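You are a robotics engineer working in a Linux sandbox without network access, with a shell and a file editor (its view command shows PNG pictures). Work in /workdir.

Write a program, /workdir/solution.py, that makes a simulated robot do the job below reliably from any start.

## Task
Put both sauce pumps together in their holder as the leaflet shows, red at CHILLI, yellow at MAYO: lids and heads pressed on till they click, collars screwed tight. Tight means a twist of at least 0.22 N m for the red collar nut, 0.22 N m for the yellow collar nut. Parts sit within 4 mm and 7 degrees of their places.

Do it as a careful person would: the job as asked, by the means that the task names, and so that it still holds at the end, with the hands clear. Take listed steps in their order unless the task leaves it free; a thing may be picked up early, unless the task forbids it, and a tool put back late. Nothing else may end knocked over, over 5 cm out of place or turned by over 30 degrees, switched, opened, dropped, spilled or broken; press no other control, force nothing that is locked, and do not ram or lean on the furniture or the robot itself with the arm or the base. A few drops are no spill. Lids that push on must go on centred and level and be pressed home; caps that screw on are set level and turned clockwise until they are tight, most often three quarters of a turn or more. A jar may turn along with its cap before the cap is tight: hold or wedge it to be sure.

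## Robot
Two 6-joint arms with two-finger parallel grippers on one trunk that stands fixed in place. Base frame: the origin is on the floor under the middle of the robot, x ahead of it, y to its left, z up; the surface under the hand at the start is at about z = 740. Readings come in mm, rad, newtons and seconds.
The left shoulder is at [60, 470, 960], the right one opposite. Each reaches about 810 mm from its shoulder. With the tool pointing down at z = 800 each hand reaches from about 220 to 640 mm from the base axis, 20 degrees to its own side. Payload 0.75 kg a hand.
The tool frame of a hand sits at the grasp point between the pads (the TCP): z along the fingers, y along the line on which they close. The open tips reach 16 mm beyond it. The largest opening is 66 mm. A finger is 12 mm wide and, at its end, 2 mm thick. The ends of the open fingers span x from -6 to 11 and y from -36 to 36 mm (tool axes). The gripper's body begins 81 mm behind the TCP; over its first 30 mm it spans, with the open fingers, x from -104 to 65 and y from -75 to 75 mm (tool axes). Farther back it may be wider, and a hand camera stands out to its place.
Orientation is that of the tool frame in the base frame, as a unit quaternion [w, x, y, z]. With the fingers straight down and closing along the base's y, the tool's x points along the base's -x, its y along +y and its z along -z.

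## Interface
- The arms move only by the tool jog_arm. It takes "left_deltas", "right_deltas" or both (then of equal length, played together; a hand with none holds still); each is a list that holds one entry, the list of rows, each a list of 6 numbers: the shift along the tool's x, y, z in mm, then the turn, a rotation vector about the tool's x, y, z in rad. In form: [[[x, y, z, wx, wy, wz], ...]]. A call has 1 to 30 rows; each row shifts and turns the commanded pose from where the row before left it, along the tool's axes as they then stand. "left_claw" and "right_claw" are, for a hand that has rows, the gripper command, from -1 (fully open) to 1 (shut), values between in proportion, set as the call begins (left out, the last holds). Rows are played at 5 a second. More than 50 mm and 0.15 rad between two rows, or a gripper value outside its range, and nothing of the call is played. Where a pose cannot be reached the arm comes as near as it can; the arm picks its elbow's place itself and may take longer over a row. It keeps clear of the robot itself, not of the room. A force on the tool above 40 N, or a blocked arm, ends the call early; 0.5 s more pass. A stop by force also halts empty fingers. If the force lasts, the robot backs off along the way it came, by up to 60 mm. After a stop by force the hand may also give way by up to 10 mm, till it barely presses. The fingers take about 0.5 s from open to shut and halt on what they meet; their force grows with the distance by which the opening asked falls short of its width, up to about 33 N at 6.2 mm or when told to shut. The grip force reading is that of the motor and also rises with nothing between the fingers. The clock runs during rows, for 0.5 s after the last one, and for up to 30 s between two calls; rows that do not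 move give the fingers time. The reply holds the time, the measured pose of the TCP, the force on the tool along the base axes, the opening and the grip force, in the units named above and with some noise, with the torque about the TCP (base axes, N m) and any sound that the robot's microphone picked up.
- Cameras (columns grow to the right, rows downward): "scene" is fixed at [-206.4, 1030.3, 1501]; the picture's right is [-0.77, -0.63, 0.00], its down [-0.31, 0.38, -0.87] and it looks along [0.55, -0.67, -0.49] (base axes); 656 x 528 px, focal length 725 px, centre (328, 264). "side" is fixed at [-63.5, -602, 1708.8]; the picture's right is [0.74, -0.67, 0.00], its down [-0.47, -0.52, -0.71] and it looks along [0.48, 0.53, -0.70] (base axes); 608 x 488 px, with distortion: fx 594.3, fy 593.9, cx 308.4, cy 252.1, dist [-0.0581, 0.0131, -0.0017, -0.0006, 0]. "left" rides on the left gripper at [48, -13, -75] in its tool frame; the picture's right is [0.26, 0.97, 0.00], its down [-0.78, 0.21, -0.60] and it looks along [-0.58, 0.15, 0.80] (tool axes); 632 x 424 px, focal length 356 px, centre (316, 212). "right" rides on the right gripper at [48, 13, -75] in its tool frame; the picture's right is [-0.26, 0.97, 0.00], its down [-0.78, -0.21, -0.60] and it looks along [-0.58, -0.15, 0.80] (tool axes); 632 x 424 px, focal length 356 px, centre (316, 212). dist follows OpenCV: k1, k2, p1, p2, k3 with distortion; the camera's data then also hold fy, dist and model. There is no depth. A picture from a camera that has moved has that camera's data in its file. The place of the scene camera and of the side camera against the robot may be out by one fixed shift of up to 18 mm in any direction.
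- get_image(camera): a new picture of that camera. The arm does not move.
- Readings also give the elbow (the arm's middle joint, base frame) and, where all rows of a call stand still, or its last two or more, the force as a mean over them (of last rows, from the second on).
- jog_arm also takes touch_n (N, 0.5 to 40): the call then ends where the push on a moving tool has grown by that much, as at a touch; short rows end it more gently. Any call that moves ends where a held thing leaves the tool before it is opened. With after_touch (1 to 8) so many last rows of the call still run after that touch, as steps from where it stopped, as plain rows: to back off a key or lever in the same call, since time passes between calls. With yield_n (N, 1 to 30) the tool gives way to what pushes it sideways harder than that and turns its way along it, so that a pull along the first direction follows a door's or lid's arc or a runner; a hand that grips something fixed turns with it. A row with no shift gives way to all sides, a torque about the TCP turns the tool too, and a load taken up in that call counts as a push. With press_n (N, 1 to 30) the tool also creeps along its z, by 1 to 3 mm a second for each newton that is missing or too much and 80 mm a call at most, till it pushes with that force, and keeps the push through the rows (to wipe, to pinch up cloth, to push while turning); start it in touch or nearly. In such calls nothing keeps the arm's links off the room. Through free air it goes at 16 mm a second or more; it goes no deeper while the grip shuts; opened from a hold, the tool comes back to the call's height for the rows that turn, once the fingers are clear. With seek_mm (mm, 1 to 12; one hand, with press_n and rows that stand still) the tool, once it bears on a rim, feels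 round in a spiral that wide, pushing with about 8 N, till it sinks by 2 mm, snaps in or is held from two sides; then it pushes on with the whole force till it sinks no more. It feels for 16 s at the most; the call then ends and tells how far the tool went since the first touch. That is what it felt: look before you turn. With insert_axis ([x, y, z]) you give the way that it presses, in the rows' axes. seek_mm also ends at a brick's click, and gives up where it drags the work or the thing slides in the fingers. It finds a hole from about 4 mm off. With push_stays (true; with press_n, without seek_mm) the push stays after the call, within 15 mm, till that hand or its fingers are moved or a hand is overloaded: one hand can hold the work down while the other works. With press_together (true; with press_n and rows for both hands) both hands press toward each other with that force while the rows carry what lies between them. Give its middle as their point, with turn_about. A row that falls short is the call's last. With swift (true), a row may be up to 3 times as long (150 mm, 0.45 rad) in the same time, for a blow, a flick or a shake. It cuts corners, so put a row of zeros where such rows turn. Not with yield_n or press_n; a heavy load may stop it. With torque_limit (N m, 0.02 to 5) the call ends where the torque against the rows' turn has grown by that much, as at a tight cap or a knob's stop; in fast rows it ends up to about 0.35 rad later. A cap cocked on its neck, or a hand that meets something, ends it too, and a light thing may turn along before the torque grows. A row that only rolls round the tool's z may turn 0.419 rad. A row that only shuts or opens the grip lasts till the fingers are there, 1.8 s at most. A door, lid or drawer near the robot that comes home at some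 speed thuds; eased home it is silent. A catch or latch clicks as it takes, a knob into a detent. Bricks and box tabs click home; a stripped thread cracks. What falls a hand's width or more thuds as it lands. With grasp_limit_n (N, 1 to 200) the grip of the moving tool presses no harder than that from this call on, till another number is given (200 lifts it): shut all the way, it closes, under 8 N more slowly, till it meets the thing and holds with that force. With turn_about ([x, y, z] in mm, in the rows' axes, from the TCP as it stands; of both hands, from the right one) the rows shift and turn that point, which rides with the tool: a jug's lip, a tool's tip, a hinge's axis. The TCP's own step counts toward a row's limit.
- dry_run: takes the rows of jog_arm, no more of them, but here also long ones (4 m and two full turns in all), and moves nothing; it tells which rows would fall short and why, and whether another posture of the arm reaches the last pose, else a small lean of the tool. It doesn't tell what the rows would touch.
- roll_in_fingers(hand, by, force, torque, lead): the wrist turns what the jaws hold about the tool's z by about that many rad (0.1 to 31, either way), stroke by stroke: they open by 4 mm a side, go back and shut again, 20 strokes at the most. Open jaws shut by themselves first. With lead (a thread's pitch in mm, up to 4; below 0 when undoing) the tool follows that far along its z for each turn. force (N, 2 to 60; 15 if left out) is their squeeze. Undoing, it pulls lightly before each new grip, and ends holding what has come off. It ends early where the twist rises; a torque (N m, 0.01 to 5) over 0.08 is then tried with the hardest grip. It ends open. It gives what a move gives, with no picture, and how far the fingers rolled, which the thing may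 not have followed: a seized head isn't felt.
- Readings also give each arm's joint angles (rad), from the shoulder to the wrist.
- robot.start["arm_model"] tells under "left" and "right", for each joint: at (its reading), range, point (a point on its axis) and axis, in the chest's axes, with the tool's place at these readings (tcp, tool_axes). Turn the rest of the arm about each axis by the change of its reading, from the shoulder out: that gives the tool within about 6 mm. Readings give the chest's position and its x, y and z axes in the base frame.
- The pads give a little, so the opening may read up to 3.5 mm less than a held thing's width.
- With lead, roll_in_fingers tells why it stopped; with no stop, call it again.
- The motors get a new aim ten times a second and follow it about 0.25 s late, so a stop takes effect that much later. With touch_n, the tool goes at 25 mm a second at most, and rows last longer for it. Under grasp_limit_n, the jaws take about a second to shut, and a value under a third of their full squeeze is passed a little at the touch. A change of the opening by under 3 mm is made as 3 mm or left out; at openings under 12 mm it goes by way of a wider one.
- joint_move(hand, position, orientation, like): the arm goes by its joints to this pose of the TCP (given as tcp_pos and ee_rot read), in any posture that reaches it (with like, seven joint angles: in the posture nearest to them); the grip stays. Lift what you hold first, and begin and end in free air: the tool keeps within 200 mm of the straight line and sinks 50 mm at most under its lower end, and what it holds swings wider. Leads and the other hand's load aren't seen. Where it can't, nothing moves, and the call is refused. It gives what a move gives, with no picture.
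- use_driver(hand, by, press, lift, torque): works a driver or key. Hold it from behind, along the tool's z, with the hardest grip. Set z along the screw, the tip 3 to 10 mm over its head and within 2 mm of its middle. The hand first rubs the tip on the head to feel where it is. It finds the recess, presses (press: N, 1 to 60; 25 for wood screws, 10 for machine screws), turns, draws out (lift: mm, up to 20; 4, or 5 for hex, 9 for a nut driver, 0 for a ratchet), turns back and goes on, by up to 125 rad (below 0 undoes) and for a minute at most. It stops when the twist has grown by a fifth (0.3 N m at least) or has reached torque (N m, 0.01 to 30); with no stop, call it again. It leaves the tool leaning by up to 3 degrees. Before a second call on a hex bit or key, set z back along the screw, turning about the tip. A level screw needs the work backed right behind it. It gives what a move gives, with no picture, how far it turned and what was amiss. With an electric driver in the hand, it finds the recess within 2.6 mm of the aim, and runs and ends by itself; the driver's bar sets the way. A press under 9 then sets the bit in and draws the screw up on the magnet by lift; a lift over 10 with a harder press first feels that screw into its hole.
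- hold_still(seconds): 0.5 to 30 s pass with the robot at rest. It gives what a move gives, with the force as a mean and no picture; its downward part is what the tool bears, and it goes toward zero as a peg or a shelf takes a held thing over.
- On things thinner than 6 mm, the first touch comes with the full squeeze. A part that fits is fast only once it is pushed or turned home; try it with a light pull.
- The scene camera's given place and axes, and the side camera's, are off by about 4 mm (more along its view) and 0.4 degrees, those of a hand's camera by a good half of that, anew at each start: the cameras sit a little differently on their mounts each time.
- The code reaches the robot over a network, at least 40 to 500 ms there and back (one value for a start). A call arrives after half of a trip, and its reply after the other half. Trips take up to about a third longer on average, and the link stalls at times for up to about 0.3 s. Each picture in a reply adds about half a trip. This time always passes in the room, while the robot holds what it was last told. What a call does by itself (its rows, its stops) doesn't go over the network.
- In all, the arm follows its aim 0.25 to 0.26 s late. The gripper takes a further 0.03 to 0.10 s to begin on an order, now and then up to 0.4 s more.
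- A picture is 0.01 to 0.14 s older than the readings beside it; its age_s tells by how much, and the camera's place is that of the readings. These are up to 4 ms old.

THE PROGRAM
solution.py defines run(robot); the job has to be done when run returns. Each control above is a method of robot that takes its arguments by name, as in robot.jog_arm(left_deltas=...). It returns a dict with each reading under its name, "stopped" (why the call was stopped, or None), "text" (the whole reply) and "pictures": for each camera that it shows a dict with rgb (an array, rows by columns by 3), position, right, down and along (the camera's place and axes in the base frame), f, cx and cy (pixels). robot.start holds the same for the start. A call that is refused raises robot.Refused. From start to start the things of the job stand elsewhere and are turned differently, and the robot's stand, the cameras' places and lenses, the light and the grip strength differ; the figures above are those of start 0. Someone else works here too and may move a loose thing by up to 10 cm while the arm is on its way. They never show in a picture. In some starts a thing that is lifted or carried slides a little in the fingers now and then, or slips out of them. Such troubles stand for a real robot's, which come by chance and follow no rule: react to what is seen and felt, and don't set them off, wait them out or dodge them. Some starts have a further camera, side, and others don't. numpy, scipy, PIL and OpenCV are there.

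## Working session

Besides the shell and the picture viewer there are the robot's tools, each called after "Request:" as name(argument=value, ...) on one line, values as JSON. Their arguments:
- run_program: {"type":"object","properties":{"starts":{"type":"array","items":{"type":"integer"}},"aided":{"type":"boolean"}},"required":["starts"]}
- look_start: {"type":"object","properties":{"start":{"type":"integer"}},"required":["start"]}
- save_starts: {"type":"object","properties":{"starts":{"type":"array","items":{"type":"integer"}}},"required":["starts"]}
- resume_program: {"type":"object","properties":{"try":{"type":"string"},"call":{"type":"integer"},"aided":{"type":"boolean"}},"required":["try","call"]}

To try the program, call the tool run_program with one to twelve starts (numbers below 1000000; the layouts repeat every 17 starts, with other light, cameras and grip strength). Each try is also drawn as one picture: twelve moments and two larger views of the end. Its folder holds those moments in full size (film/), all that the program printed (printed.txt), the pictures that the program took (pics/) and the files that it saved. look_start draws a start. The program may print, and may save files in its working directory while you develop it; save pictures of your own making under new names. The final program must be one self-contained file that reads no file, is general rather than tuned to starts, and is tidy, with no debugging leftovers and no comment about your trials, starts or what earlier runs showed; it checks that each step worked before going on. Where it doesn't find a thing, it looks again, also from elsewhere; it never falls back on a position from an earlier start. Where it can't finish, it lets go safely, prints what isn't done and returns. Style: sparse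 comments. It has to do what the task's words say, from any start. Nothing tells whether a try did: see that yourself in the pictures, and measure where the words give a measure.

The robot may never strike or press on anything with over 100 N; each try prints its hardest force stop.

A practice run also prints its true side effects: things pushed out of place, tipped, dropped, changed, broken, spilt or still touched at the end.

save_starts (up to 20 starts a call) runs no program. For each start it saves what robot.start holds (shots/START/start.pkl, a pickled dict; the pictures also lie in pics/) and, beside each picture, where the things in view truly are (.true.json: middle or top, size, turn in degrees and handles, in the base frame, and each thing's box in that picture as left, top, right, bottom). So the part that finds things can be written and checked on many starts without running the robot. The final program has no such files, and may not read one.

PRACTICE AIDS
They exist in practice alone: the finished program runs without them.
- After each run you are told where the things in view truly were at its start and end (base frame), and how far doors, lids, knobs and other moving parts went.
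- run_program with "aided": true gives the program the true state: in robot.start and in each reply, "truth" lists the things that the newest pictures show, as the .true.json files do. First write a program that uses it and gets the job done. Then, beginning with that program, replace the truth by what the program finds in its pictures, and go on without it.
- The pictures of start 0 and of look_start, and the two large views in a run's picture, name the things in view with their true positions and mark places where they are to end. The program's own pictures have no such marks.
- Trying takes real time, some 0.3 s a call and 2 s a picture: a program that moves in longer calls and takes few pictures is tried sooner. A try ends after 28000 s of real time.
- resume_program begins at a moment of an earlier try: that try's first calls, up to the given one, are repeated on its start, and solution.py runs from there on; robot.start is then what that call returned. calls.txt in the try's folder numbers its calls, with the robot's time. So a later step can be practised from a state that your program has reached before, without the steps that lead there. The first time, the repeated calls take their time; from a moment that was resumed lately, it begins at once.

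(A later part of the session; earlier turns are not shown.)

```bash
cd /workdir && wc -l src/*.py && cat src/a_geom.py src/b_parts.py
```

```text
   279 src/a_geom.py
   122 src/b_parts.py
    90 src/c_kin.py
   299 src/d_view.py
   230 src/e_arm.py
   240 src/f_find.py
   298 src/g_plan.py
   581 src/h_job.py
  2139 total
"""Assembles the twin sauce pump with two arms, guided by the hand cameras. Units: mm, rad, N."""
import os

os.environ.setdefault("OPENBLAS_NUM_THREADS", "1")

import collections
import contextlib
import functools
import itertools
import re

import cv2
import numpy as np
from scipy import ndimage
from scipy.sparse.csgraph import dijkstra
from scipy.spatial.transform import Rotation

cv2.setNumThreads(1)

DEG = np.pi / 180
X, Y, Z = np.eye(3)
TABLE = 740.0


# ---------------------------------------------------------------- geometry

def norm(v):
    return np.sqrt(np.einsum("...i,...i", v, v))


def unit(v):
    return v / np.maximum(norm(v), 1e-9)[..., None]


def rot(v):
    return cv2.Rodrigues(np.asarray(v, float))[0]


def yaws(degrees):
    return np.array([rot(angle * DEG * Z) for angle in degrees])


def rotvec(R):
    return Rotation.from_matrix(R).as_rotvec()


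def heading(angle):
    return np.stack([np.cos(angle), np.sin(angle), np.zeros_like(angle, float)], -1)


def bearing(v):
    return np.arctan2(v[1], v[0])


def wrap(angle):
    return (angle + np.pi) % (2 * np.pi) - np.pi


def angle_between(a, b):
    return np.arccos(np.clip(unit(a) @ unit(b), -1, 1))


def swing(a, b):
    """The smallest rotation that takes direction a to direction b."""
    return rot(unit(np.cross(a, b + 1e-7 * X)) * angle_between(a, b))


def pose(p=(0, 0, 0), R=None):
    T = np.eye(4)
    T[:3, 3] = p
    if R is not None:
        T[:3, :3] = R
    return T


def inv(T):
    return pose(-T[:3, :3].T @ T[:3, 3], T[:3, :3].T)


def apply(T, P):
    return np.asarray(P, float) @ T[:3, :3].T + T[:3, 3]


def unapply(T, P):
    return (P - T[:3, 3]) @ T[:3, :3]


def shifted(T, v):
    T = T.copy()
    T[..., :3, 3] += v
    return T


def turned(T, R, about):
    return pose(about + R @ (T[:3, 3] - about), R @ T[:3, :3])


def nudged(T, d):
    return pose(T[:3, 3] + d[:3], rot(d[3:]) @ T[:3, :3])


def offset(T, origin):
    return np.r_[T[:3, 3] - origin[:3, 3], rotvec(T[:3, :3] @ origin[:3, :3].T)]


def separation(a, b):
    step = offset(a, b)
    return max(norm(step[:3]), 280 * norm(step[3:]))


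def grid(*axes):
    return np.stack(np.meshgrid(*axes, indexing="ij"), -1).reshape(-1, len(axes)).astype(float)


def line_points(a, b, step):
    n = max(1, int(norm(b - a) / step))
    return a + np.outer((np.arange(n) + 0.5) / n, b - a), np.tile(unit(b - a), (n, 1))


def circle_points(r, z, step):
    angle = np.linspace(0, 2 * np.pi, max(12, int(2 * np.pi * r / step)), endpoint=False)
    return r * heading(angle) + z * Z, heading(angle + np.pi / 2)


def joined(pairs):
    return tuple(np.concatenate(column) for column in zip(*pairs))


class Lathe:
    """A solid of revolution about z; the (r, z) profile runs anticlockwise."""

    def __init__(self, profile, rims=None):
        self.profile = np.array(profile, float)
        self.a, self.b = self.profile, np.roll(self.profile, -1, 0)
        if rims is None:
            out = self.b - self.a
            into = np.roll(out, 1, 0)
            convex = into[:, 0] * out[:, 1] - into[:, 1] * out[:, 0] >= 0
            rims = self.a[convex & (self.a[:, 0] > 0)]
        self.rims = rims
        self.radius, self.top = self.profile.max(0)
        self.foot = self.profile[:, 1].min()
        solid = np.zeros((int(4 * (self.top - self.foot + 40)), int(4 * (self.radius + 20))), np.uint8)
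        cv2.fillPoly(solid, [np.rint(4 * (self.profile + [0, 20 - self.foot])).astype(np.int32)], 1)
        self.field = (cv2.distanceTransform(1 - solid, cv2.DIST_L2, 5) - cv2.distanceTransform(solid, cv2.DIST_L2, 5)) / 4
        self.hull = np.concatenate([circle_points(r, z, 12)[0] for r, z in rims])
        walls = np.concatenate([line_points(a, b, 12)[0] for a, b in zip(self.a, self.b) if b[1] > a[1]])
        self.skin = np.concatenate([self.hull] + [circle_points(r, z, 20)[0] for r, z in walls])

    def edges(self, eye, step):
        found = [circle_points(r, z, step) for r, z in self.rims]
        for (r0, z0), (r1, z1) in zip(self.a, self.b):
            if z1 - z0 > 2:
                c = (r0 + (r1 - r0) * (eye[2] - z0) / (z1 - z0)) / max(norm(eye[:2]), 1e-6)
                for side in (-1, 1) if abs(c) < 1 else ():
                    out = heading(bearing(eye) + side * np.arccos(c))
                    found.append(line_points(r0 * out + z0 * Z, r1 * out + z1 * Z, step))
        return joined(found)

    def hit(self, eye, rays):
        (r0, z0), (r1, z1) = self.a.T, self.b.T
        flat = z0 == z1
        slope = (r1 - r0) / np.where(flat, 1, z1 - z0)
        dz = rays[:, 2:] + 1e-12
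        rr, er, ee = (rays[:, :2] ** 2).sum(1, keepdims=True), rays[:, :2] @ eye[:2, None], eye[:2] @ eye[:2]
        t = (z0 - eye[2]) / dz
        r = np.sqrt(np.maximum(rr * t * t + 2 * er * t + ee, 0))
        first = np.where(flat & ((r - r0) * (r - r1) <= 0) & (t > 0), t, np.inf)
        k = r0 + slope * (eye[2] - z0)
        a, b, c = rr - (slope * dz) ** 2 + 1e-12, er - k * slope * dz, ee - k * k
        disc = b * b - a * c
        for side in (-1, 1):
            t = (-b + side * np.sqrt(np.abs(disc))) / a
            z = eye[2] + t * dz
            first = np.minimum(first, np.where(~flat & (disc > 0) & ((z - z0) * (z - z1) <= 0) & (t > 0), t, np.inf))
        return first.min(1)

    def distance(self, P):
        r, z = np.hypot(P[..., 0], P[..., 1]), P[..., 2]
        far = np.hypot(np.maximum(r - self.radius, 0), z - np.clip(z, self.foot, self.top))
        i = np.clip(4 * (z + 20 - self.foot) + 0.5, 0, self.field.shape[0] - 1).astype(int)
        j = np.clip(4 * r + 0.5, 0, self.field.shape[1] - 1).astype(int)
        return np.where(far < 19, self.field[i, j], far)


class Box:
    def __init__(self, low, high):
        self.low, self.high = np.array(low, float), np.array(high, float)
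        self.corners = grid(*zip(low, high))
        self.sides = [(a, b) for a, b in itertools.combinations(self.corners, 2) if (a != b).sum() == 1]
        self.hull = np.r_[self.corners, self.edges(None, 40)[0]]

    def edges(self, eye, step):
        return joined([line_points(a, b, step) for a, b in self.sides])

    def hit(self, eye, rays):
        a, b = (self.low - eye) / (rays + 1e-12), (self.high - eye) / (rays + 1e-12)
        enter, leave = np.minimum(a, b).max(1), np.maximum(a, b).min(1)
        return np.where((enter < leave) & (enter > 0), enter, np.inf)

    def distance(self, P):
        d = np.maximum(self.low - P, P - self.high)
        return norm(np.maximum(d, 0)) + np.minimum(d.max(-1), 0)


class Sphere:
    """A mirror ball; the horizon that it reflects is one of its edges."""

    def __init__(self, radius):
        self.radius = radius
        self.hull = self.skin = radius * unit(grid(*[(-1, 0, 1)] * 3))

    def edges(self, eye, step):
        z = self.radius ** 2 / norm(eye)
        R = swing(Z, unit(eye))
        level, along = circle_points(1, 0, step / self.radius)
        horizon = unit(level + unit(eye))
        return joined([[v @ R.T for v in circle_points(np.sqrt(self.radius ** 2 - z * z), z, step)],
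                       [self.radius * horizon, unit(unit(level + 0.01 * along + unit(eye)) - horizon)]])

    def hit(self, eye, rays):
        b = rays @ eye
        disc = b * b - eye @ eye + self.radius ** 2
        return np.where((disc > 0) & (b < 0), -b - np.sqrt(np.abs(disc)), np.inf)

    def distance(self, P):
        return norm(P) - self.radius


class Shape:
    """A union of solids, each at its own pose."""

    def __init__(self, *solids):
        self.solids = [s if isinstance(s, tuple) else (s, pose()) for s in solids]
        self.hull = np.concatenate([apply(T, s.hull) for s, T in self.solids])
        self.low, self.high = self.hull.min(0), self.hull.max(0)
        self.middle, self.reach = (self.low + self.high) / 2, norm(self.high - self.low) / 2

    def edges(self, eye, step):
        found = []
        for solid, T in self.solids:
            P, D = solid.edges(unapply(T, eye), step)
            found.append((apply(T, P), D @ T[:3, :3].T))
        P, D = joined(found)
        seen = self.hit(eye, unit(P - eye)) > norm(P - eye) - 1.0
        return P[seen], D[seen]

    def hit(self, eye, rays):
        return np.min([s.hit(unapply(T, eye), rays @ T[:3, :3]) for s, T in self.solids], 0)

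    def distance(self, P):
        return np.min([s.distance(unapply(T, P)) for s, T in self.solids], 0)


class Bored(Shape):
    """The first solid with the others cut out of its top."""

    def hit(self, eye, rays):
        t = self.solids[0][0].hit(eye, rays)
        P = eye + np.minimum(t, 1e4)[:, None] * rays
        for well, T in self.solids[1:]:
            local = unapply(T, P)
            r, down = local[:, :2], np.minimum(rays[:, 2], -1e-9)
            a, b = (rays[:, :2] ** 2).sum(1) + 1e-12, (r * rays[:, :2]).sum(1)
            wall = (-b + np.sqrt(np.abs(b * b - a * ((r * r).sum(1) - well.radius ** 2)))) / a
            inside = (norm(r) < well.radius) & (local[:, 2] > well.top - 0.01)
            t = np.where(inside, t + np.minimum(wall, (well.foot - well.top) / down), t)
        return t

    def distance(self, P):
        d = self.solids[0][0].distance(P)
        for well, T in self.solids[1:]:
            local = unapply(T, P)
            d = np.maximum(d, np.minimum(well.radius - norm(local[..., :2]), local[..., 2] - well.foot))
        return d


def tube(inner, outer, foot, top):
    return Lathe([(inner, foot), (outer, foot), (outer, top), (inner, top)])


# ---------------------------------------------------------------- the things of the job

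TRAY_FLOOR, TRAY_RIM, COIL = 8.0, 16.0, 5.3
WELLS, WELL_FLOOR, HOLDER_TOP = {"red": -58.0, "yellow": 58.0}, 8.0, 55.0
WELL = Lathe([(0, WELL_FLOOR), (43.5, WELL_FLOOR), (43.5, HOLDER_TOP), (0, HOLDER_TOP)], [(43.5, HOLDER_TOP)])
SHAPES = {
    "holder": Bored(Box((-118, -60, 0), (118, 60, HOLDER_TOP)), *[(WELL, pose(x * X)) for x in WELLS.values()]),
    "tray": Shape(
        Box((-155, -115, 0), (155, 115, TRAY_FLOOR)),
        Box((-156, -116, 0), (-153, 116, TRAY_RIM)), Box((153, -116, 0), (156, 116, TRAY_RIM)),
        Box((-156, -116, 0), (156, -113, TRAY_RIM)), Box((-156, 113, 0), (156, 116, TRAY_RIM)),
        (tube(6.5, 11, 8, 48), pose(70 * Y)), tube(11.5, 16, 8, 13),
        (tube(0, 6.5, 8, 20), pose(-70 * Y)), (tube(4.5, 9, 8, 18), pose((-100, 8, 0)))),
    "leaflet": Shape(Box((0, -210, 0), (222, 210, 4)), (Box((0, -210, 0), (3, 210, 297)), pose(4 * Z, rot(30 * DEG * Y)))),
    "jar": Shape(Lathe([(0, 0), (42, 0), (42, 110), (38.5, 110), (38.5, 4), (0, 4)],
                       [(42, 0), (42, 59.4), (42, 99), (42, 110), (38.5, 110)])),
    "lid": Shape(Lathe([(16, 0), (37.5, 0), (37.5, 8), (44, 8), (44, 12), (20, 12), (20, 28), (16, 28)])),
    "barrel": Shape(Lathe([(0, 0), (6, 0), (6, 50), (15, 60), (15, 121), (19.5, 121), (19.5, 129), (12, 129), (12, 62), (0, 62)],
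                          [(6, 0), (19.5, 121), (19.5, 129), (12, 129)])),
    "ball": Shape(Sphere(7)),
    "spring": Shape(tube(0, 10.8, 1.2, 46.8)),
    "plunger": Shape(Lathe([(0, 0.6), (10.8, 0.6), (10.9, 13.9), (6, 13.9), (6, 74), (4.7, 76), (0, 76)],
                           [(10.8, 0.6), (10.9, 13.9), (4.7, 76)])),
    "nut": Shape(Lathe([(21, 0), (26, 0), (26, 23), (7, 23), (7, 18), (21, 18)])),
    "head": Shape(Lathe([(6, 0), (16, 0), (16, 22), (18, 22), (18, 26), (17, 27), (0, 27), (0, 14), (6, 14)],
                        [(6, 0), (16, 0), (18, 22), (17.4, 26.7)]),
                  (tube(0, 4.5, 16, 47), pose((0, 0, 17), rot(90 * DEG * X))),
                  (tube(0, 4.5, 0, 10), pose((0, -47, 17), rot(135 * DEG * X)))),
}
SOCKET = np.array([0, 70, TRAY_FLOOR])
STANDING = np.array([10, 10, 0.3, 0.3 * DEG, 0.3 * DEG, 10 * DEG])
LOOSE = np.array([10, 10, 8, 10 * DEG, 10 * DEG, 10 * DEG])
SEATED = np.array([1.2, 1.2, 0.7, 0.7 * DEG, 0.7 * DEG, 0.7 * DEG])
JUST_SET = np.array([3, 3, 3, 2 * DEG, 2 * DEG, 8 * DEG])
WOBBLY = np.array([0.5, 0.5, 0.5, 5 * DEG, 5 * DEG, 0.7 * DEG])


class Thing:
    """T is its pose in the base frame, or in the tool frame while a hand holds it.

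    setter is the arm that has set it on its pump, for as long as it is thought to be there;
    tries counts how often it has been offered to the pump in the present grip.
    """

    def __init__(self, kind, colour, T):
        self.kind, self.colour, self.T = kind, colour, T
        self.shape = SHAPES[kind]
        self.hand = self.grip = self.setter = None
        self.sure, self.fast, self.tries = kind != "ball", False, 0

    def __str__(self):
        return f"{self.colour} {self.kind}" if self.colour in ("red", "yellow") else self.kind

    @property
    def place(self):
        return self.T if self.hand is None else self.hand.tool @ self.T

    @property
    def middle(self):
        return apply(self.place, self.shape.middle)

    @property
    def foot(self):
        return apply(self.place, self.shape.hull)[:, 2].min()

    @property
    def axis(self):
        return self.place[:3, 2]

    @property
    def tilt(self):
        return angle_between(self.axis, Z)

    @property
    def hold(self):
        return self.grip._replace(T=inv(self.T))

    def at(self, height):
        return apply(self.place, height * Z)

    def freedoms(self, spread, about=None):
        """Pose changes by the spread along each axis and round each axis through a point, the middle if none is given."""
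        lever = self.T[:3, 3] - (apply(self.T, self.shape.middle) if about is None else about)
        changes = np.diag(spread).astype(float)
        changes[3:, :3] = np.cross(changes[3:, 3:], lever)
        return changes[np.abs(spread) > [0.5] * 3 + [DEG] * 3]


# The parts in the leaflet's order, with the height of each one's foot (the ball's middle) above the floor of its well.
SEATS = {"jar": 0, "lid": 103, "barrel": 10, "ball": 81, "spring": 76, "plunger": 124, "nut": 121.5, "head": 187.5}
UNFASTENED = {"nut": 9, "head": 5}
DROPPED_IN, HIDDEN = ("barrel", "ball", "spring"), ("ball", "spring")
# The narrow places on a part's way down: whose top it has to pass, with which height of its own, and how far off it may be.
ENTRIES = {"jar": [("holder", 0, 1.1)], "lid": [("jar", 0, 0.8)], "barrel": [("lid", 0, 4), ("lid", 55, 1.2)],
           "ball": [("barrel", 0, 1.2)], "spring": [("barrel", 0, 0.8)], "plunger": [("barrel", 0, 0.8)],
           "nut": [("plunger", 0, 4), ("plunger", 17.5, 0.8), ("barrel", 0, 0.8)], "head": [("plunger", 0, 0.8)]}
HOVER = 20


class Pump:
    def __init__(self, colour, holder):
        self.colour, self.holder, self.parts = colour, holder, {}

    def in_sight(self):
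        return [self.holder] + [t for t in self.parts.values() if t.kind not in HIDDEN][-4:]

    def mouth(self, kind):
        if kind == "holder":
            return apply(self.holder.T, [WELLS[self.colour], 0, HOLDER_TOP])
        return self.parts[kind].at(SHAPES[kind].high[2])

    def straighten(self):
        """Takes the fitted parts to stand upright on the axis of the lid."""
        for kind, part in self.parts.items():
            part.T = pose(np.r_[self.parts.get("lid", part).middle[:2], self.seat(kind)[2, 3]])

    def seat(self, kind):
        """Where a part belongs; a head there points its spout to the side of the labels."""
        guide = ENTRIES[kind][-1][0]
        return pose(np.r_[self.mouth(guide)[:2], TABLE + WELL_FLOOR + SEATS[kind]], rot(bearing(self.holder.T[:3, 0]) * Z))
```

```bash
cd /workdir && cat src/g_plan.py
```

```text
# ---------------------------------------------------------------- planning grips, routes and viewpoints

# Where each part may be gripped: the height on it, its width there, and how far along the tool's z the pads meet it.
GRIPS = {"jar": [(100, 3.1, 4)], "lid": [(23, 37.7, 10)], "ball": [(0, 12.2, 13)], "nut": [(14, 49.3, 10)],
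         "barrel": [(125, 37.4, 11), (100, 28.4, 11), (75, 28.4, 11)], "spring": [(38, 20.1, 12.5), (24, 20.1, 12.5)],
         "plunger": [(66, 10.5, 14), (52, 10.5, 14), (35, 10.5, 14)], "head": [(14, 32.3, 10)]}
# An overturned part is gripped only to be handed over: a point on it, the line of closing, its width and the pad's place.
STOPGAPS = {"lid": [((0, 30, 10), Y, 27, 10)], "nut": [((0, 0, 10), Y, 49.3, 11)],
            "head": [((0, -34, 17), X, 7.3, 13), ((0, -34, 17), Z, 7.3, 13)]}
JAR_WALL = 40.3
Grip = collections.namedtuple("Grip", "T width opening cost stopgap")
Stroke = collections.namedtuple("Stroke", "cost arm grip T angle")
Touch = collections.namedtuple("Touch", "cost arm T width")
Handover = collections.namedtuple("Handover", "cost grip T")


def cheapest(plans):
    best = min(plans, key=lambda plan: plan.cost)
    if not np.isfinite(best.cost):
        raise Trouble("no hand has room for the next step")
    return best


def hand_spheres():
    """Spheres that fill the shut hand: x, y, z, radius, and the way each moves as the jaws open."""
    spheres = []
    for z, side in itertools.product((16, 12, 7, 1, -6, -15, -26, -38, -52, -66), (-1, 1)):
        x0, x1, y0, y1 = (np.interp(-z, -FINGER[:, 0], column) for column in FINGER.T[1:])
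        r = (y1 - y0) / 2
        spheres.append(grid(np.linspace(x0 + r, x1 - r, 3), [side * (y0 + r)], [z], [r], [side]))
    for box in HAND_BODY:
        r = (box.high - box.low).min() / 2
        axes = [np.linspace(a + r, b - r, int(np.ceil((b - a - 2 * r) / (1.5 * r))) + 1) for a, b in zip(box.low, box.high)]
        spheres.append(grid(*axes, [1.3 * r], [0]))
    return np.concatenate(spheres)


SPHERES = hand_spheres()


def turns_about(point, rotations):
    return np.array([turned(pose(), R, point) for R in rotations])


SPINS = turns_about(0 * Z, yaws(range(0, 360, 10)))


@functools.cache
def symmetries(kind):
    """The turns in a part's own frame that leave it as it is."""
    tips = {"ball": range(-60, 61, 12), "spring": (0, 180)}.get(kind, [0])
    tips = turns_about(SHAPES[kind].middle * Z, [rot(tip * DEG * Y) for tip in tips])
    return SPINS[:1] if kind == "head" else (SPINS[:, None] @ tips).reshape(-1, 4, 4)


@functools.cache
def grips(kind):
    """All ways to hold a part, as poses of the tool in the part's frame."""
    leans = [0] if kind == "ball" else range(-136, 137, 8) if kind in LYING_TILTS else range(-72, 73, 8)
    walls = (-JAR_WALL, JAR_WALL) if kind == "jar" else [0]
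    bearings = (45, 65, 90, 115, 135, 225, 245, 270, 295, 315) if kind == "head" else [0]
    found = []
    for (height, width, pad), lean, wall, yaw, spare in itertools.product(GRIPS[kind], leans, walls, bearings, (22, 11)):
        R = hand_turn(yaw * DEG, lean * DEG, yaw * DEG)
        cost = 11 / spare + 0.2 * (lean < 0) + abs(wall) * (lean / 300) ** 2 + (GRIPS[kind][0][0] - height) / 40
        found.append((pose([0, wall, height] - R @ [PADS[0], 0, pad], R), width, min(width + spare, OPEN), cost, False))
    return Grip(*map(np.array, zip(*found)))


def stopgap_grips(kind):
    found = []
    for (point, line, width, pad), side, lean, spare in itertools.product(STOPGAPS[kind], (-1, 1), range(0, 360, 12), (20, 11)):
        R = swing(Y, side * line) @ rot(lean * DEG * Y)
        found.append((pose(point - R @ [PADS[0], 0, pad], R), width, min(width + spare, OPEN), 11 / spare, True))
    return Grip(*map(np.array, zip(*found)))


def nth(grip, index):
    return Grip(*(column[index] for column in grip))


def way_out(poses):
    """Upward, as far as the fingers can slide that way past what lies between them."""
    return unit(Z - poses[..., 2:3, 1] * poses[..., :3, 1])


class Scene:
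    def __init__(self, arms):
        self.arms, self.things = arms, []

    def all(self, kind):
        return [t for t in self.things if t.kind == kind]

    def home(self, arm):
        return pose((330, 480 * arm.side, 1040), hand_turn())

    def obstacles(self, arm, ignore=()):
        return [t for t in self.things if t.hand is not arm and t not in ignore] + [Thing("trunk", "grey", pose())]

    def limbs_at(self, arm, T, width):
        elbow, wrist, _ = arm.links(arm.inverse(T))
        return [Thing("hand" if width > 2 else "fist", "grey", T), Thing("forearm", "grey", pose(elbow, swing(Z, wrist - elbow)))]

    def limbs(self, arm, claimed=True):
        """An arm as obstacles, with the places that its hand is about to go to."""
        return self.limbs_at(arm, arm.tool, arm.width) + [Thing("hand", "grey", T) for T in claimed * arm.claim]

    def gaps(self, P, radii, obstacles, horizon):
        """The free room round each sphere, up to the horizon."""
        wall = min([t.T[0, 3] + t.shape.high[0] - 10 for t in self.all("leaflet")], default=np.inf)
        radii = np.broadcast_to(radii, P.shape[:-1])
        gap = np.minimum(np.minimum(P[..., 2] - TABLE, wall - P[..., 0]) - radii, horizon)
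        coordinates = np.moveaxis(P, -1, 0).astype(np.float32, order="C")
        low, high = coordinates - (radii + horizon), coordinates + (radii + horizon)
        for thing in obstacles:
            extra = 12 if thing.kind in ("hand", "forearm") else 0
            hull = apply(thing.place, thing.shape.hull)
            near = ((high > hull.min(0)[:, None, None] - extra) & (low < hull.max(0)[:, None, None] + extra)).all(0)
            if near.any():
                gap[near] = np.minimum(gap[near], room(thing, P[near]) - radii[near] - extra)
        return gap

    def hand_gaps(self, arm, poses, opening, obstacles, horizon, loaded=False):
        local = SPHERES[:, :3] + np.multiply.outer(np.broadcast_to(opening, len(poses)) / 2, SPHERES[:, 4:] * Y)
        radii = SPHERES[:, 3]
        if loaded and arm.held:
            load = apply(arm.held.T, np.concatenate([apply(T, solid.skin) for solid, T in arm.held.shape.solids]))
            local = np.concatenate([local, np.broadcast_to(load, (len(poses), *load.shape))], 1)
            radii = np.r_[radii, np.zeros(len(load))]
        return self.gaps(local @ np.swapaxes(poses[:, :3, :3], 1, 2) + poses[:, None, :3, 3], radii, obstacles, horizon)

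    def clearance(self, arm, T, opening):
        return self.hand_gaps(arm, T[None], opening, self.obstacles(arm), 25, True).min()

    def rate(self, arm, poses, opening, rise, obstacles):
        """The cost of coming down to each pose from a height, by joint limits, lean and room."""
        opening, up = np.broadcast_to(opening, poses.shape[:-2]), way_out(poses)
        cost = np.maximum(arm.strain(shifted(poses, -3 * up)), arm.strain(shifted(poses, np.array(rise)[..., None] * up)) / 2)
        lean = np.arccos(np.clip(-poses[..., 2, 2], -1, 1)) / (45 * DEG)
        cost += lean ** 2 + lean ** 4 / 4 + np.where(up[..., 2] > 0.8, 12 * (1 - up[..., 2]), np.inf)
        for height in [h for h in (0, 15, 45, 90) if h <= np.max(rise)]:
            possible = np.isfinite(cost)
            gaps = self.hand_gaps(arm, shifted(poses, height * up)[possible], opening[possible], obstacles, 9)
            tight = np.where(gaps > -3, ((9 - gaps) / 6) ** 3 + 15 * (gaps < 0.5) * (1.5 - gaps), np.inf)
            cost[possible] += (tight.max(1) + 0.1 * tight.sum(1)) / (2 if height else 1)
        return cost

    def rate_grips(self, arm, part, grip, T):
        """Tool poses and their costs, for each grip and each turn, with the part resting at this pose."""
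        poses = T @ symmetries(part.kind) @ grip.T[..., None, :, :]
        obstacles = self.obstacles(arm, [part]) + [Thing(part.kind, part.colour, T)]
        return poses, self.rate(arm, poses, np.array(grip.opening)[..., None], 60, obstacles)

    def rate_fitting(self, arm, part, grip, pump):
        """The same for letting go of the part in the pump; a head is best set on with its spout already right."""
        seat = pump.seat(part.kind)
        turns = SPINS if part.kind != "ball" else symmetries("ball")
        poses = shifted(seat, UNFASTENED.get(part.kind, 0) * Z) @ turns @ grip.T[..., None, :, :]
        guide, lead, _ = ENTRIES[part.kind][0]
        rise = pump.mouth(guide)[2] - lead - seat[2, 3] + HOVER
        if part.kind in DROPPED_IN:
            tips = finger_sections(0, 1)[:2].reshape(-1, 3)
            lowest = (poses[..., 2, :3] @ tips.T).min(-1) + poses[..., 2, 3]
            drop = pump.mouth(guide)[2] + 2.5 - lowest
            poses, rise = shifted(poses, drop[..., None] * Z), rise - drop
        cost = self.rate(arm, poses, np.array(grip.opening)[..., None], np.maximum(rise, 45), self.obstacles(arm, [part]))
        return poses, cost + (part.kind == "head") * 0.4 * np.sqrt(np.abs(1 - turns[:, 0, 0]))

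    def spare_places(self, part, share=1):
        """Poses of the part on a free spot of the table between the arms: standing, or lying in various directions."""
        spots = grid([290, 320, 350], np.arange(-120, 121, 20), [TABLE + 20])
        free = np.min([room(t, spots) for t in self.things if t is not part], 0)
        spot = spots[(np.minimum(free, part.shape.reach + 60) - 0.2 * np.abs(spots[:, 1])).argmax()]
        turns = [] if part.kind == "barrel" else list(yaws(range(0, 360, 45 if part.kind == "head" else 360)))
        if part.kind == "barrel" or part.kind in LYING_TILTS and abs(part.axis[2]) < 0.5:
            turns += list(yaws(range(0, 360, 30)) @ rot(LYING_TILTS[part.kind][0] * DEG * Y))
        turns = [rot((1 - share) * rotvec(swing(R[:, 2], part.axis))) @ R for R in turns]
        return [pose(np.r_[(spot - R @ part.shape.middle)[:2], TABLE - (part.shape.hull @ R[2]).min()], R) for R in turns]

    def plan_transfer(self, part, pump, set_downs):
        """The arm and grip to take the part with, and where to set it down first if that is easier than one move."""
        overturned = part.kind in STOPGAPS and part.tilt > 55 * DEG
        grip = stopgap_grips(part.kind) if overturned else grips(part.kind)
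        taking = np.array([self.rate_grips(arm, part, grip, part.T)[1].min(1) for arm in self.arms]) + grip.cost
        fitting = np.array(0 if overturned else [self.rate_fitting(arm, part, grip, pump)[1].min(1) for arm in self.arms])
        plans = [(taking + fitting, None)]
        if part.kind != "ball" and plans[0][0].min() > taking.min() + fitting.min() + 2:
            for place in self.spare_places(part):
                there = np.array([self.rate_grips(arm, part, grip, place)[1].min(1) for arm in self.arms])
                plans.append((taking + there / 3 + (there + grip.cost + fitting).min() + 0.5 + 3 * set_downs, place))
        cost, place = min(plans, key=lambda plan: plan[0].min())
        if not np.isfinite(cost.min()):
            raise Trouble(f"no grip brings the {part} to its place")
        arm, best = np.unravel_index(cost.argmin(), cost.shape)
        return self.arms[arm], nth(grip, best), place

    def second_grips(self, arm):
        """The best few grips with which the other hand can take the held part and stand it up."""
        part, grip, hand = arm.held, grips(arm.held.kind), Thing("fingers", "grey", pose((300, 0, 1500)))
        hand.shape = hand_shape(part.grip.opening)
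        holds, obstacles = symmetries(part.kind)[::3] @ grip.T[:, None], [hand, Thing(part.kind, part.colour, hand.T @ part.T)]
        cost = (grip.cost + self.rate_grips(arm.other, part, grip, self.spare_places(part)[0])[1].min(1))[:, None]
        for back in (0, 30):
            poses = hand.T @ part.T @ holds.reshape(-1, 4, 4) @ pose(-back * Z)
            gaps = self.hand_gaps(arm.other, poses, grip.opening.repeat(holds.shape[1]), obstacles, 15)
            cost = cost + np.where(gaps > 0, ((15 - gaps) / 12) ** 4, np.inf).sum(1).reshape(holds.shape[:2])
        best = zip(*np.unravel_index(np.argsort(cost, None)[:10], cost.shape))
        return [nth(grip, i)._replace(T=holds[i, j], cost=cost[i, j]) for i, j in best]

    def plan_handover(self, arm):
        """Where a hand is to hold out its part, and the other hand's grip on it."""
        offers = np.tile(pose(), (4000, 1, 1))
        offers[:, :3, :3] = Rotation.random(len(offers), 0).as_matrix()
        offers[:, :3, 3] = np.random.default_rng(0).uniform((300, -120, 950), (480, 120, 1150), (len(offers), 3))
        giving, plans = arm.strain(offers) + arm.strain(offers @ pose(-50 * Z)) + 2 * offers[:, 2, 2], []
        for grip in self.second_grips(arm):
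            takes = offers @ arm.held.T @ grip.T
            cost = grip.cost + giving + arm.other.strain(takes) + arm.other.strain(takes @ pose(-80 * Z)) + 2 * takes[:, 2, 2]
            for k in np.argsort(cost)[:8]:
                free = self.hand_gaps(arm, np.array([offers[k], takes[k]]), OPEN, self.obstacles(arm), 60).min()
                plans.append(Handover(cost[k] + (6 - free / 10 if free > 25 else np.inf), grip, offers[k]))
        return cheapest(plans)

    def plan_stroke(self, arm, part, angle, beside=()):
        """How the arm best turns a seated part about its axis, by as much of the angle as one stroke can do."""
        grip, steps = grips(part.kind), np.arange(min(int(abs(angle) / (10 * DEG)), 17) + 2)
        poses = turned(part.T, swing(part.axis, Z), part.at(14)) @ SPINS @ grip.T[:, None]
        cost = self.rate(arm, poses, grip.opening[:, None], 50, [*self.obstacles(arm, [part]), *beside]) + 3 * grip.cost[:, None]
        arcs = (np.arange(len(symmetries(part.kind)))[:, None] + steps * (1 if angle > 0 else -1)) % len(SPINS)
        cost = np.maximum.accumulate(cost[:, arcs], -1)[..., 1:] + 9 / (steps[1:] - 0.7)
        best, start, length = np.unravel_index(cost.argmin(), cost.shape)
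        angle = np.sign(angle) * min(abs(angle), (length + 1) * 10 * DEG)
        return Stroke(cost.min(), arm, nth(grip, best), poses[best, start], angle)

    def plan_touches(self, arm, centre, radius, width, leans):
        """The best few poses for setting the fingertips down on a circle, pointing to its middle."""
        poses = []
        for toward, lean, flip in grid(np.arange(0, 360, 15), leans, (0, 180)) * DEG:
            R = hand_turn(toward + flip, lean, toward)
            tip = [FINGER[0, 2] * (1 - np.sign(R[2, 0].round(2))) / 2, 0, FINGER[0, 0]]
            poses.append(pose(centre - radius * heading(toward) - R @ tip, R))
        costs = self.rate(arm, shifted(np.array(poses), 6 * Z), width, 30, self.obstacles(arm))
        return [Touch(costs[k], arm, poses[k], width) for k in np.argsort(costs)[:4]]

    def plan_brace(self, nut, lid, angle):
        """Where one hand bears on the lid so that the other has room to turn the nut."""
        touches = [touch for arm in self.arms for touch in self.plan_touches(arm, lid.at(12), 37, 0, (40, 48, 56, 64))]
        return cheapest([t._replace(cost=t.cost + self.plan_stroke(t.arm.other, nut, angle, self.limbs_at(t.arm, t.T, 0)).cost)
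                         for t in touches])

    def route(self, arm, goal, opening):
        """Stops on a free way to the goal, from a few raised and drawn-in copies of both ends."""
        ends = np.array([arm.tool, goal])
        detours = np.array([shifted(T, up * Z - back * unit((T[:3, 3] - arm.shoulder) * [1, 1, 0]))
                            for T in ends for up, back in grid([0, 50, 120, 200], [0, 70, 150])[1:]] + [self.home(arm)])
        stops = np.concatenate([ends, detours[np.isfinite(arm.strain(detours))]])
        obstacles = self.obstacles(arm) + self.limbs(arm.other)
        free = self.hand_gaps(arm, stops, opening, obstacles, 25, True).min(1)
        least = min(6, free[:2].min() - 1.5)
        stops = stops[free > least]
        q = arm.inverse(stops) * [500, 450, 350, 150, 200, 80]
        lengths, checked = norm(q[:, None] - q) + 60, set()
        while True:
            total, previous = dijkstra(lengths, indices=1, return_predecessors=True)
            if not np.isfinite(total[0]):
                raise Trouble(f"the {arm.name} arm finds no free way")
            way = [0]
            while way[-1] != 1:
                way.append(previous[way[-1]])
            legs = set(itertools.pairwise(way)) - checked
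            if not legs:
                return stops[way[1:]]
            for i, j in legs:
                free = self.hand_gaps(arm, arm.sweep(stops[i], stops[j]), opening, obstacles, 25, True).min(1)
                lengths[j, i] += ((25 - free) ** 2).sum() if free.min() > least else np.inf
            checked |= legs

    def viewpoints(self, arm, point, distance, elevation, views=(), ignore=()):
        """Tool poses that show a point in the gap between the fingers, best first, from other sides than the given views."""
        mount = arm.mount[:3, 3]
        sight = unit(24 * Z - mount)
        around, down, roll, far = grid(np.arange(0, 360, 15) * DEG, np.minimum(elevation + np.array([0, 12, 26]) * DEG, 90 * DEG),
                                       np.arange(0, 360, 30) * DEG, distance * np.array([1, 1.25, 1.6])).T
        R = Rotation.from_euler("ZYZ", np.c_[around, np.pi / 2 + down, roll]).as_matrix() @ swing(sight, Z)
        poses, along = np.tile(pose(), (len(R), 1, 1)), R @ sight
        poses[:, :3, :3], poses[:, :3, 3] = R, point - far[:, None] * along - R @ mount
        cost = arm.strain(poses) + 2 * far / distance + down / (30 * DEG) + 0.15 * norm(arm.inverse(poses) - arm.q)
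        for view in views:
            cost += 3 / (0.2 + norm(np.cross(along, unit(point - view.eye)))) + 1 / (0.3 + norm(rotvec(R @ view.tool[:3, :3].T)))
        best = np.argsort(cost)[:min(400, np.isfinite(cost).sum())]
        free = self.hand_gaps(arm, poses[best], OPEN, self.obstacles(arm) + self.limbs(arm.other), 40).min(1)
        steps = np.linspace(0.2, 0.8, 12)
        line = point - (far[:, None] * along)[best, None] * steps[:, None]
        hidden = -self.gaps(line, 20 * (1 - steps), self.obstacles(arm, ignore) + self.limbs(arm.other, False), 0).min(1)
        cost = cost[best] + np.where(free > 20, (40 - free) / 20, np.inf) + hidden / 8
        return poses[best[np.argsort(cost)[:np.isfinite(cost).sum()]]]
```

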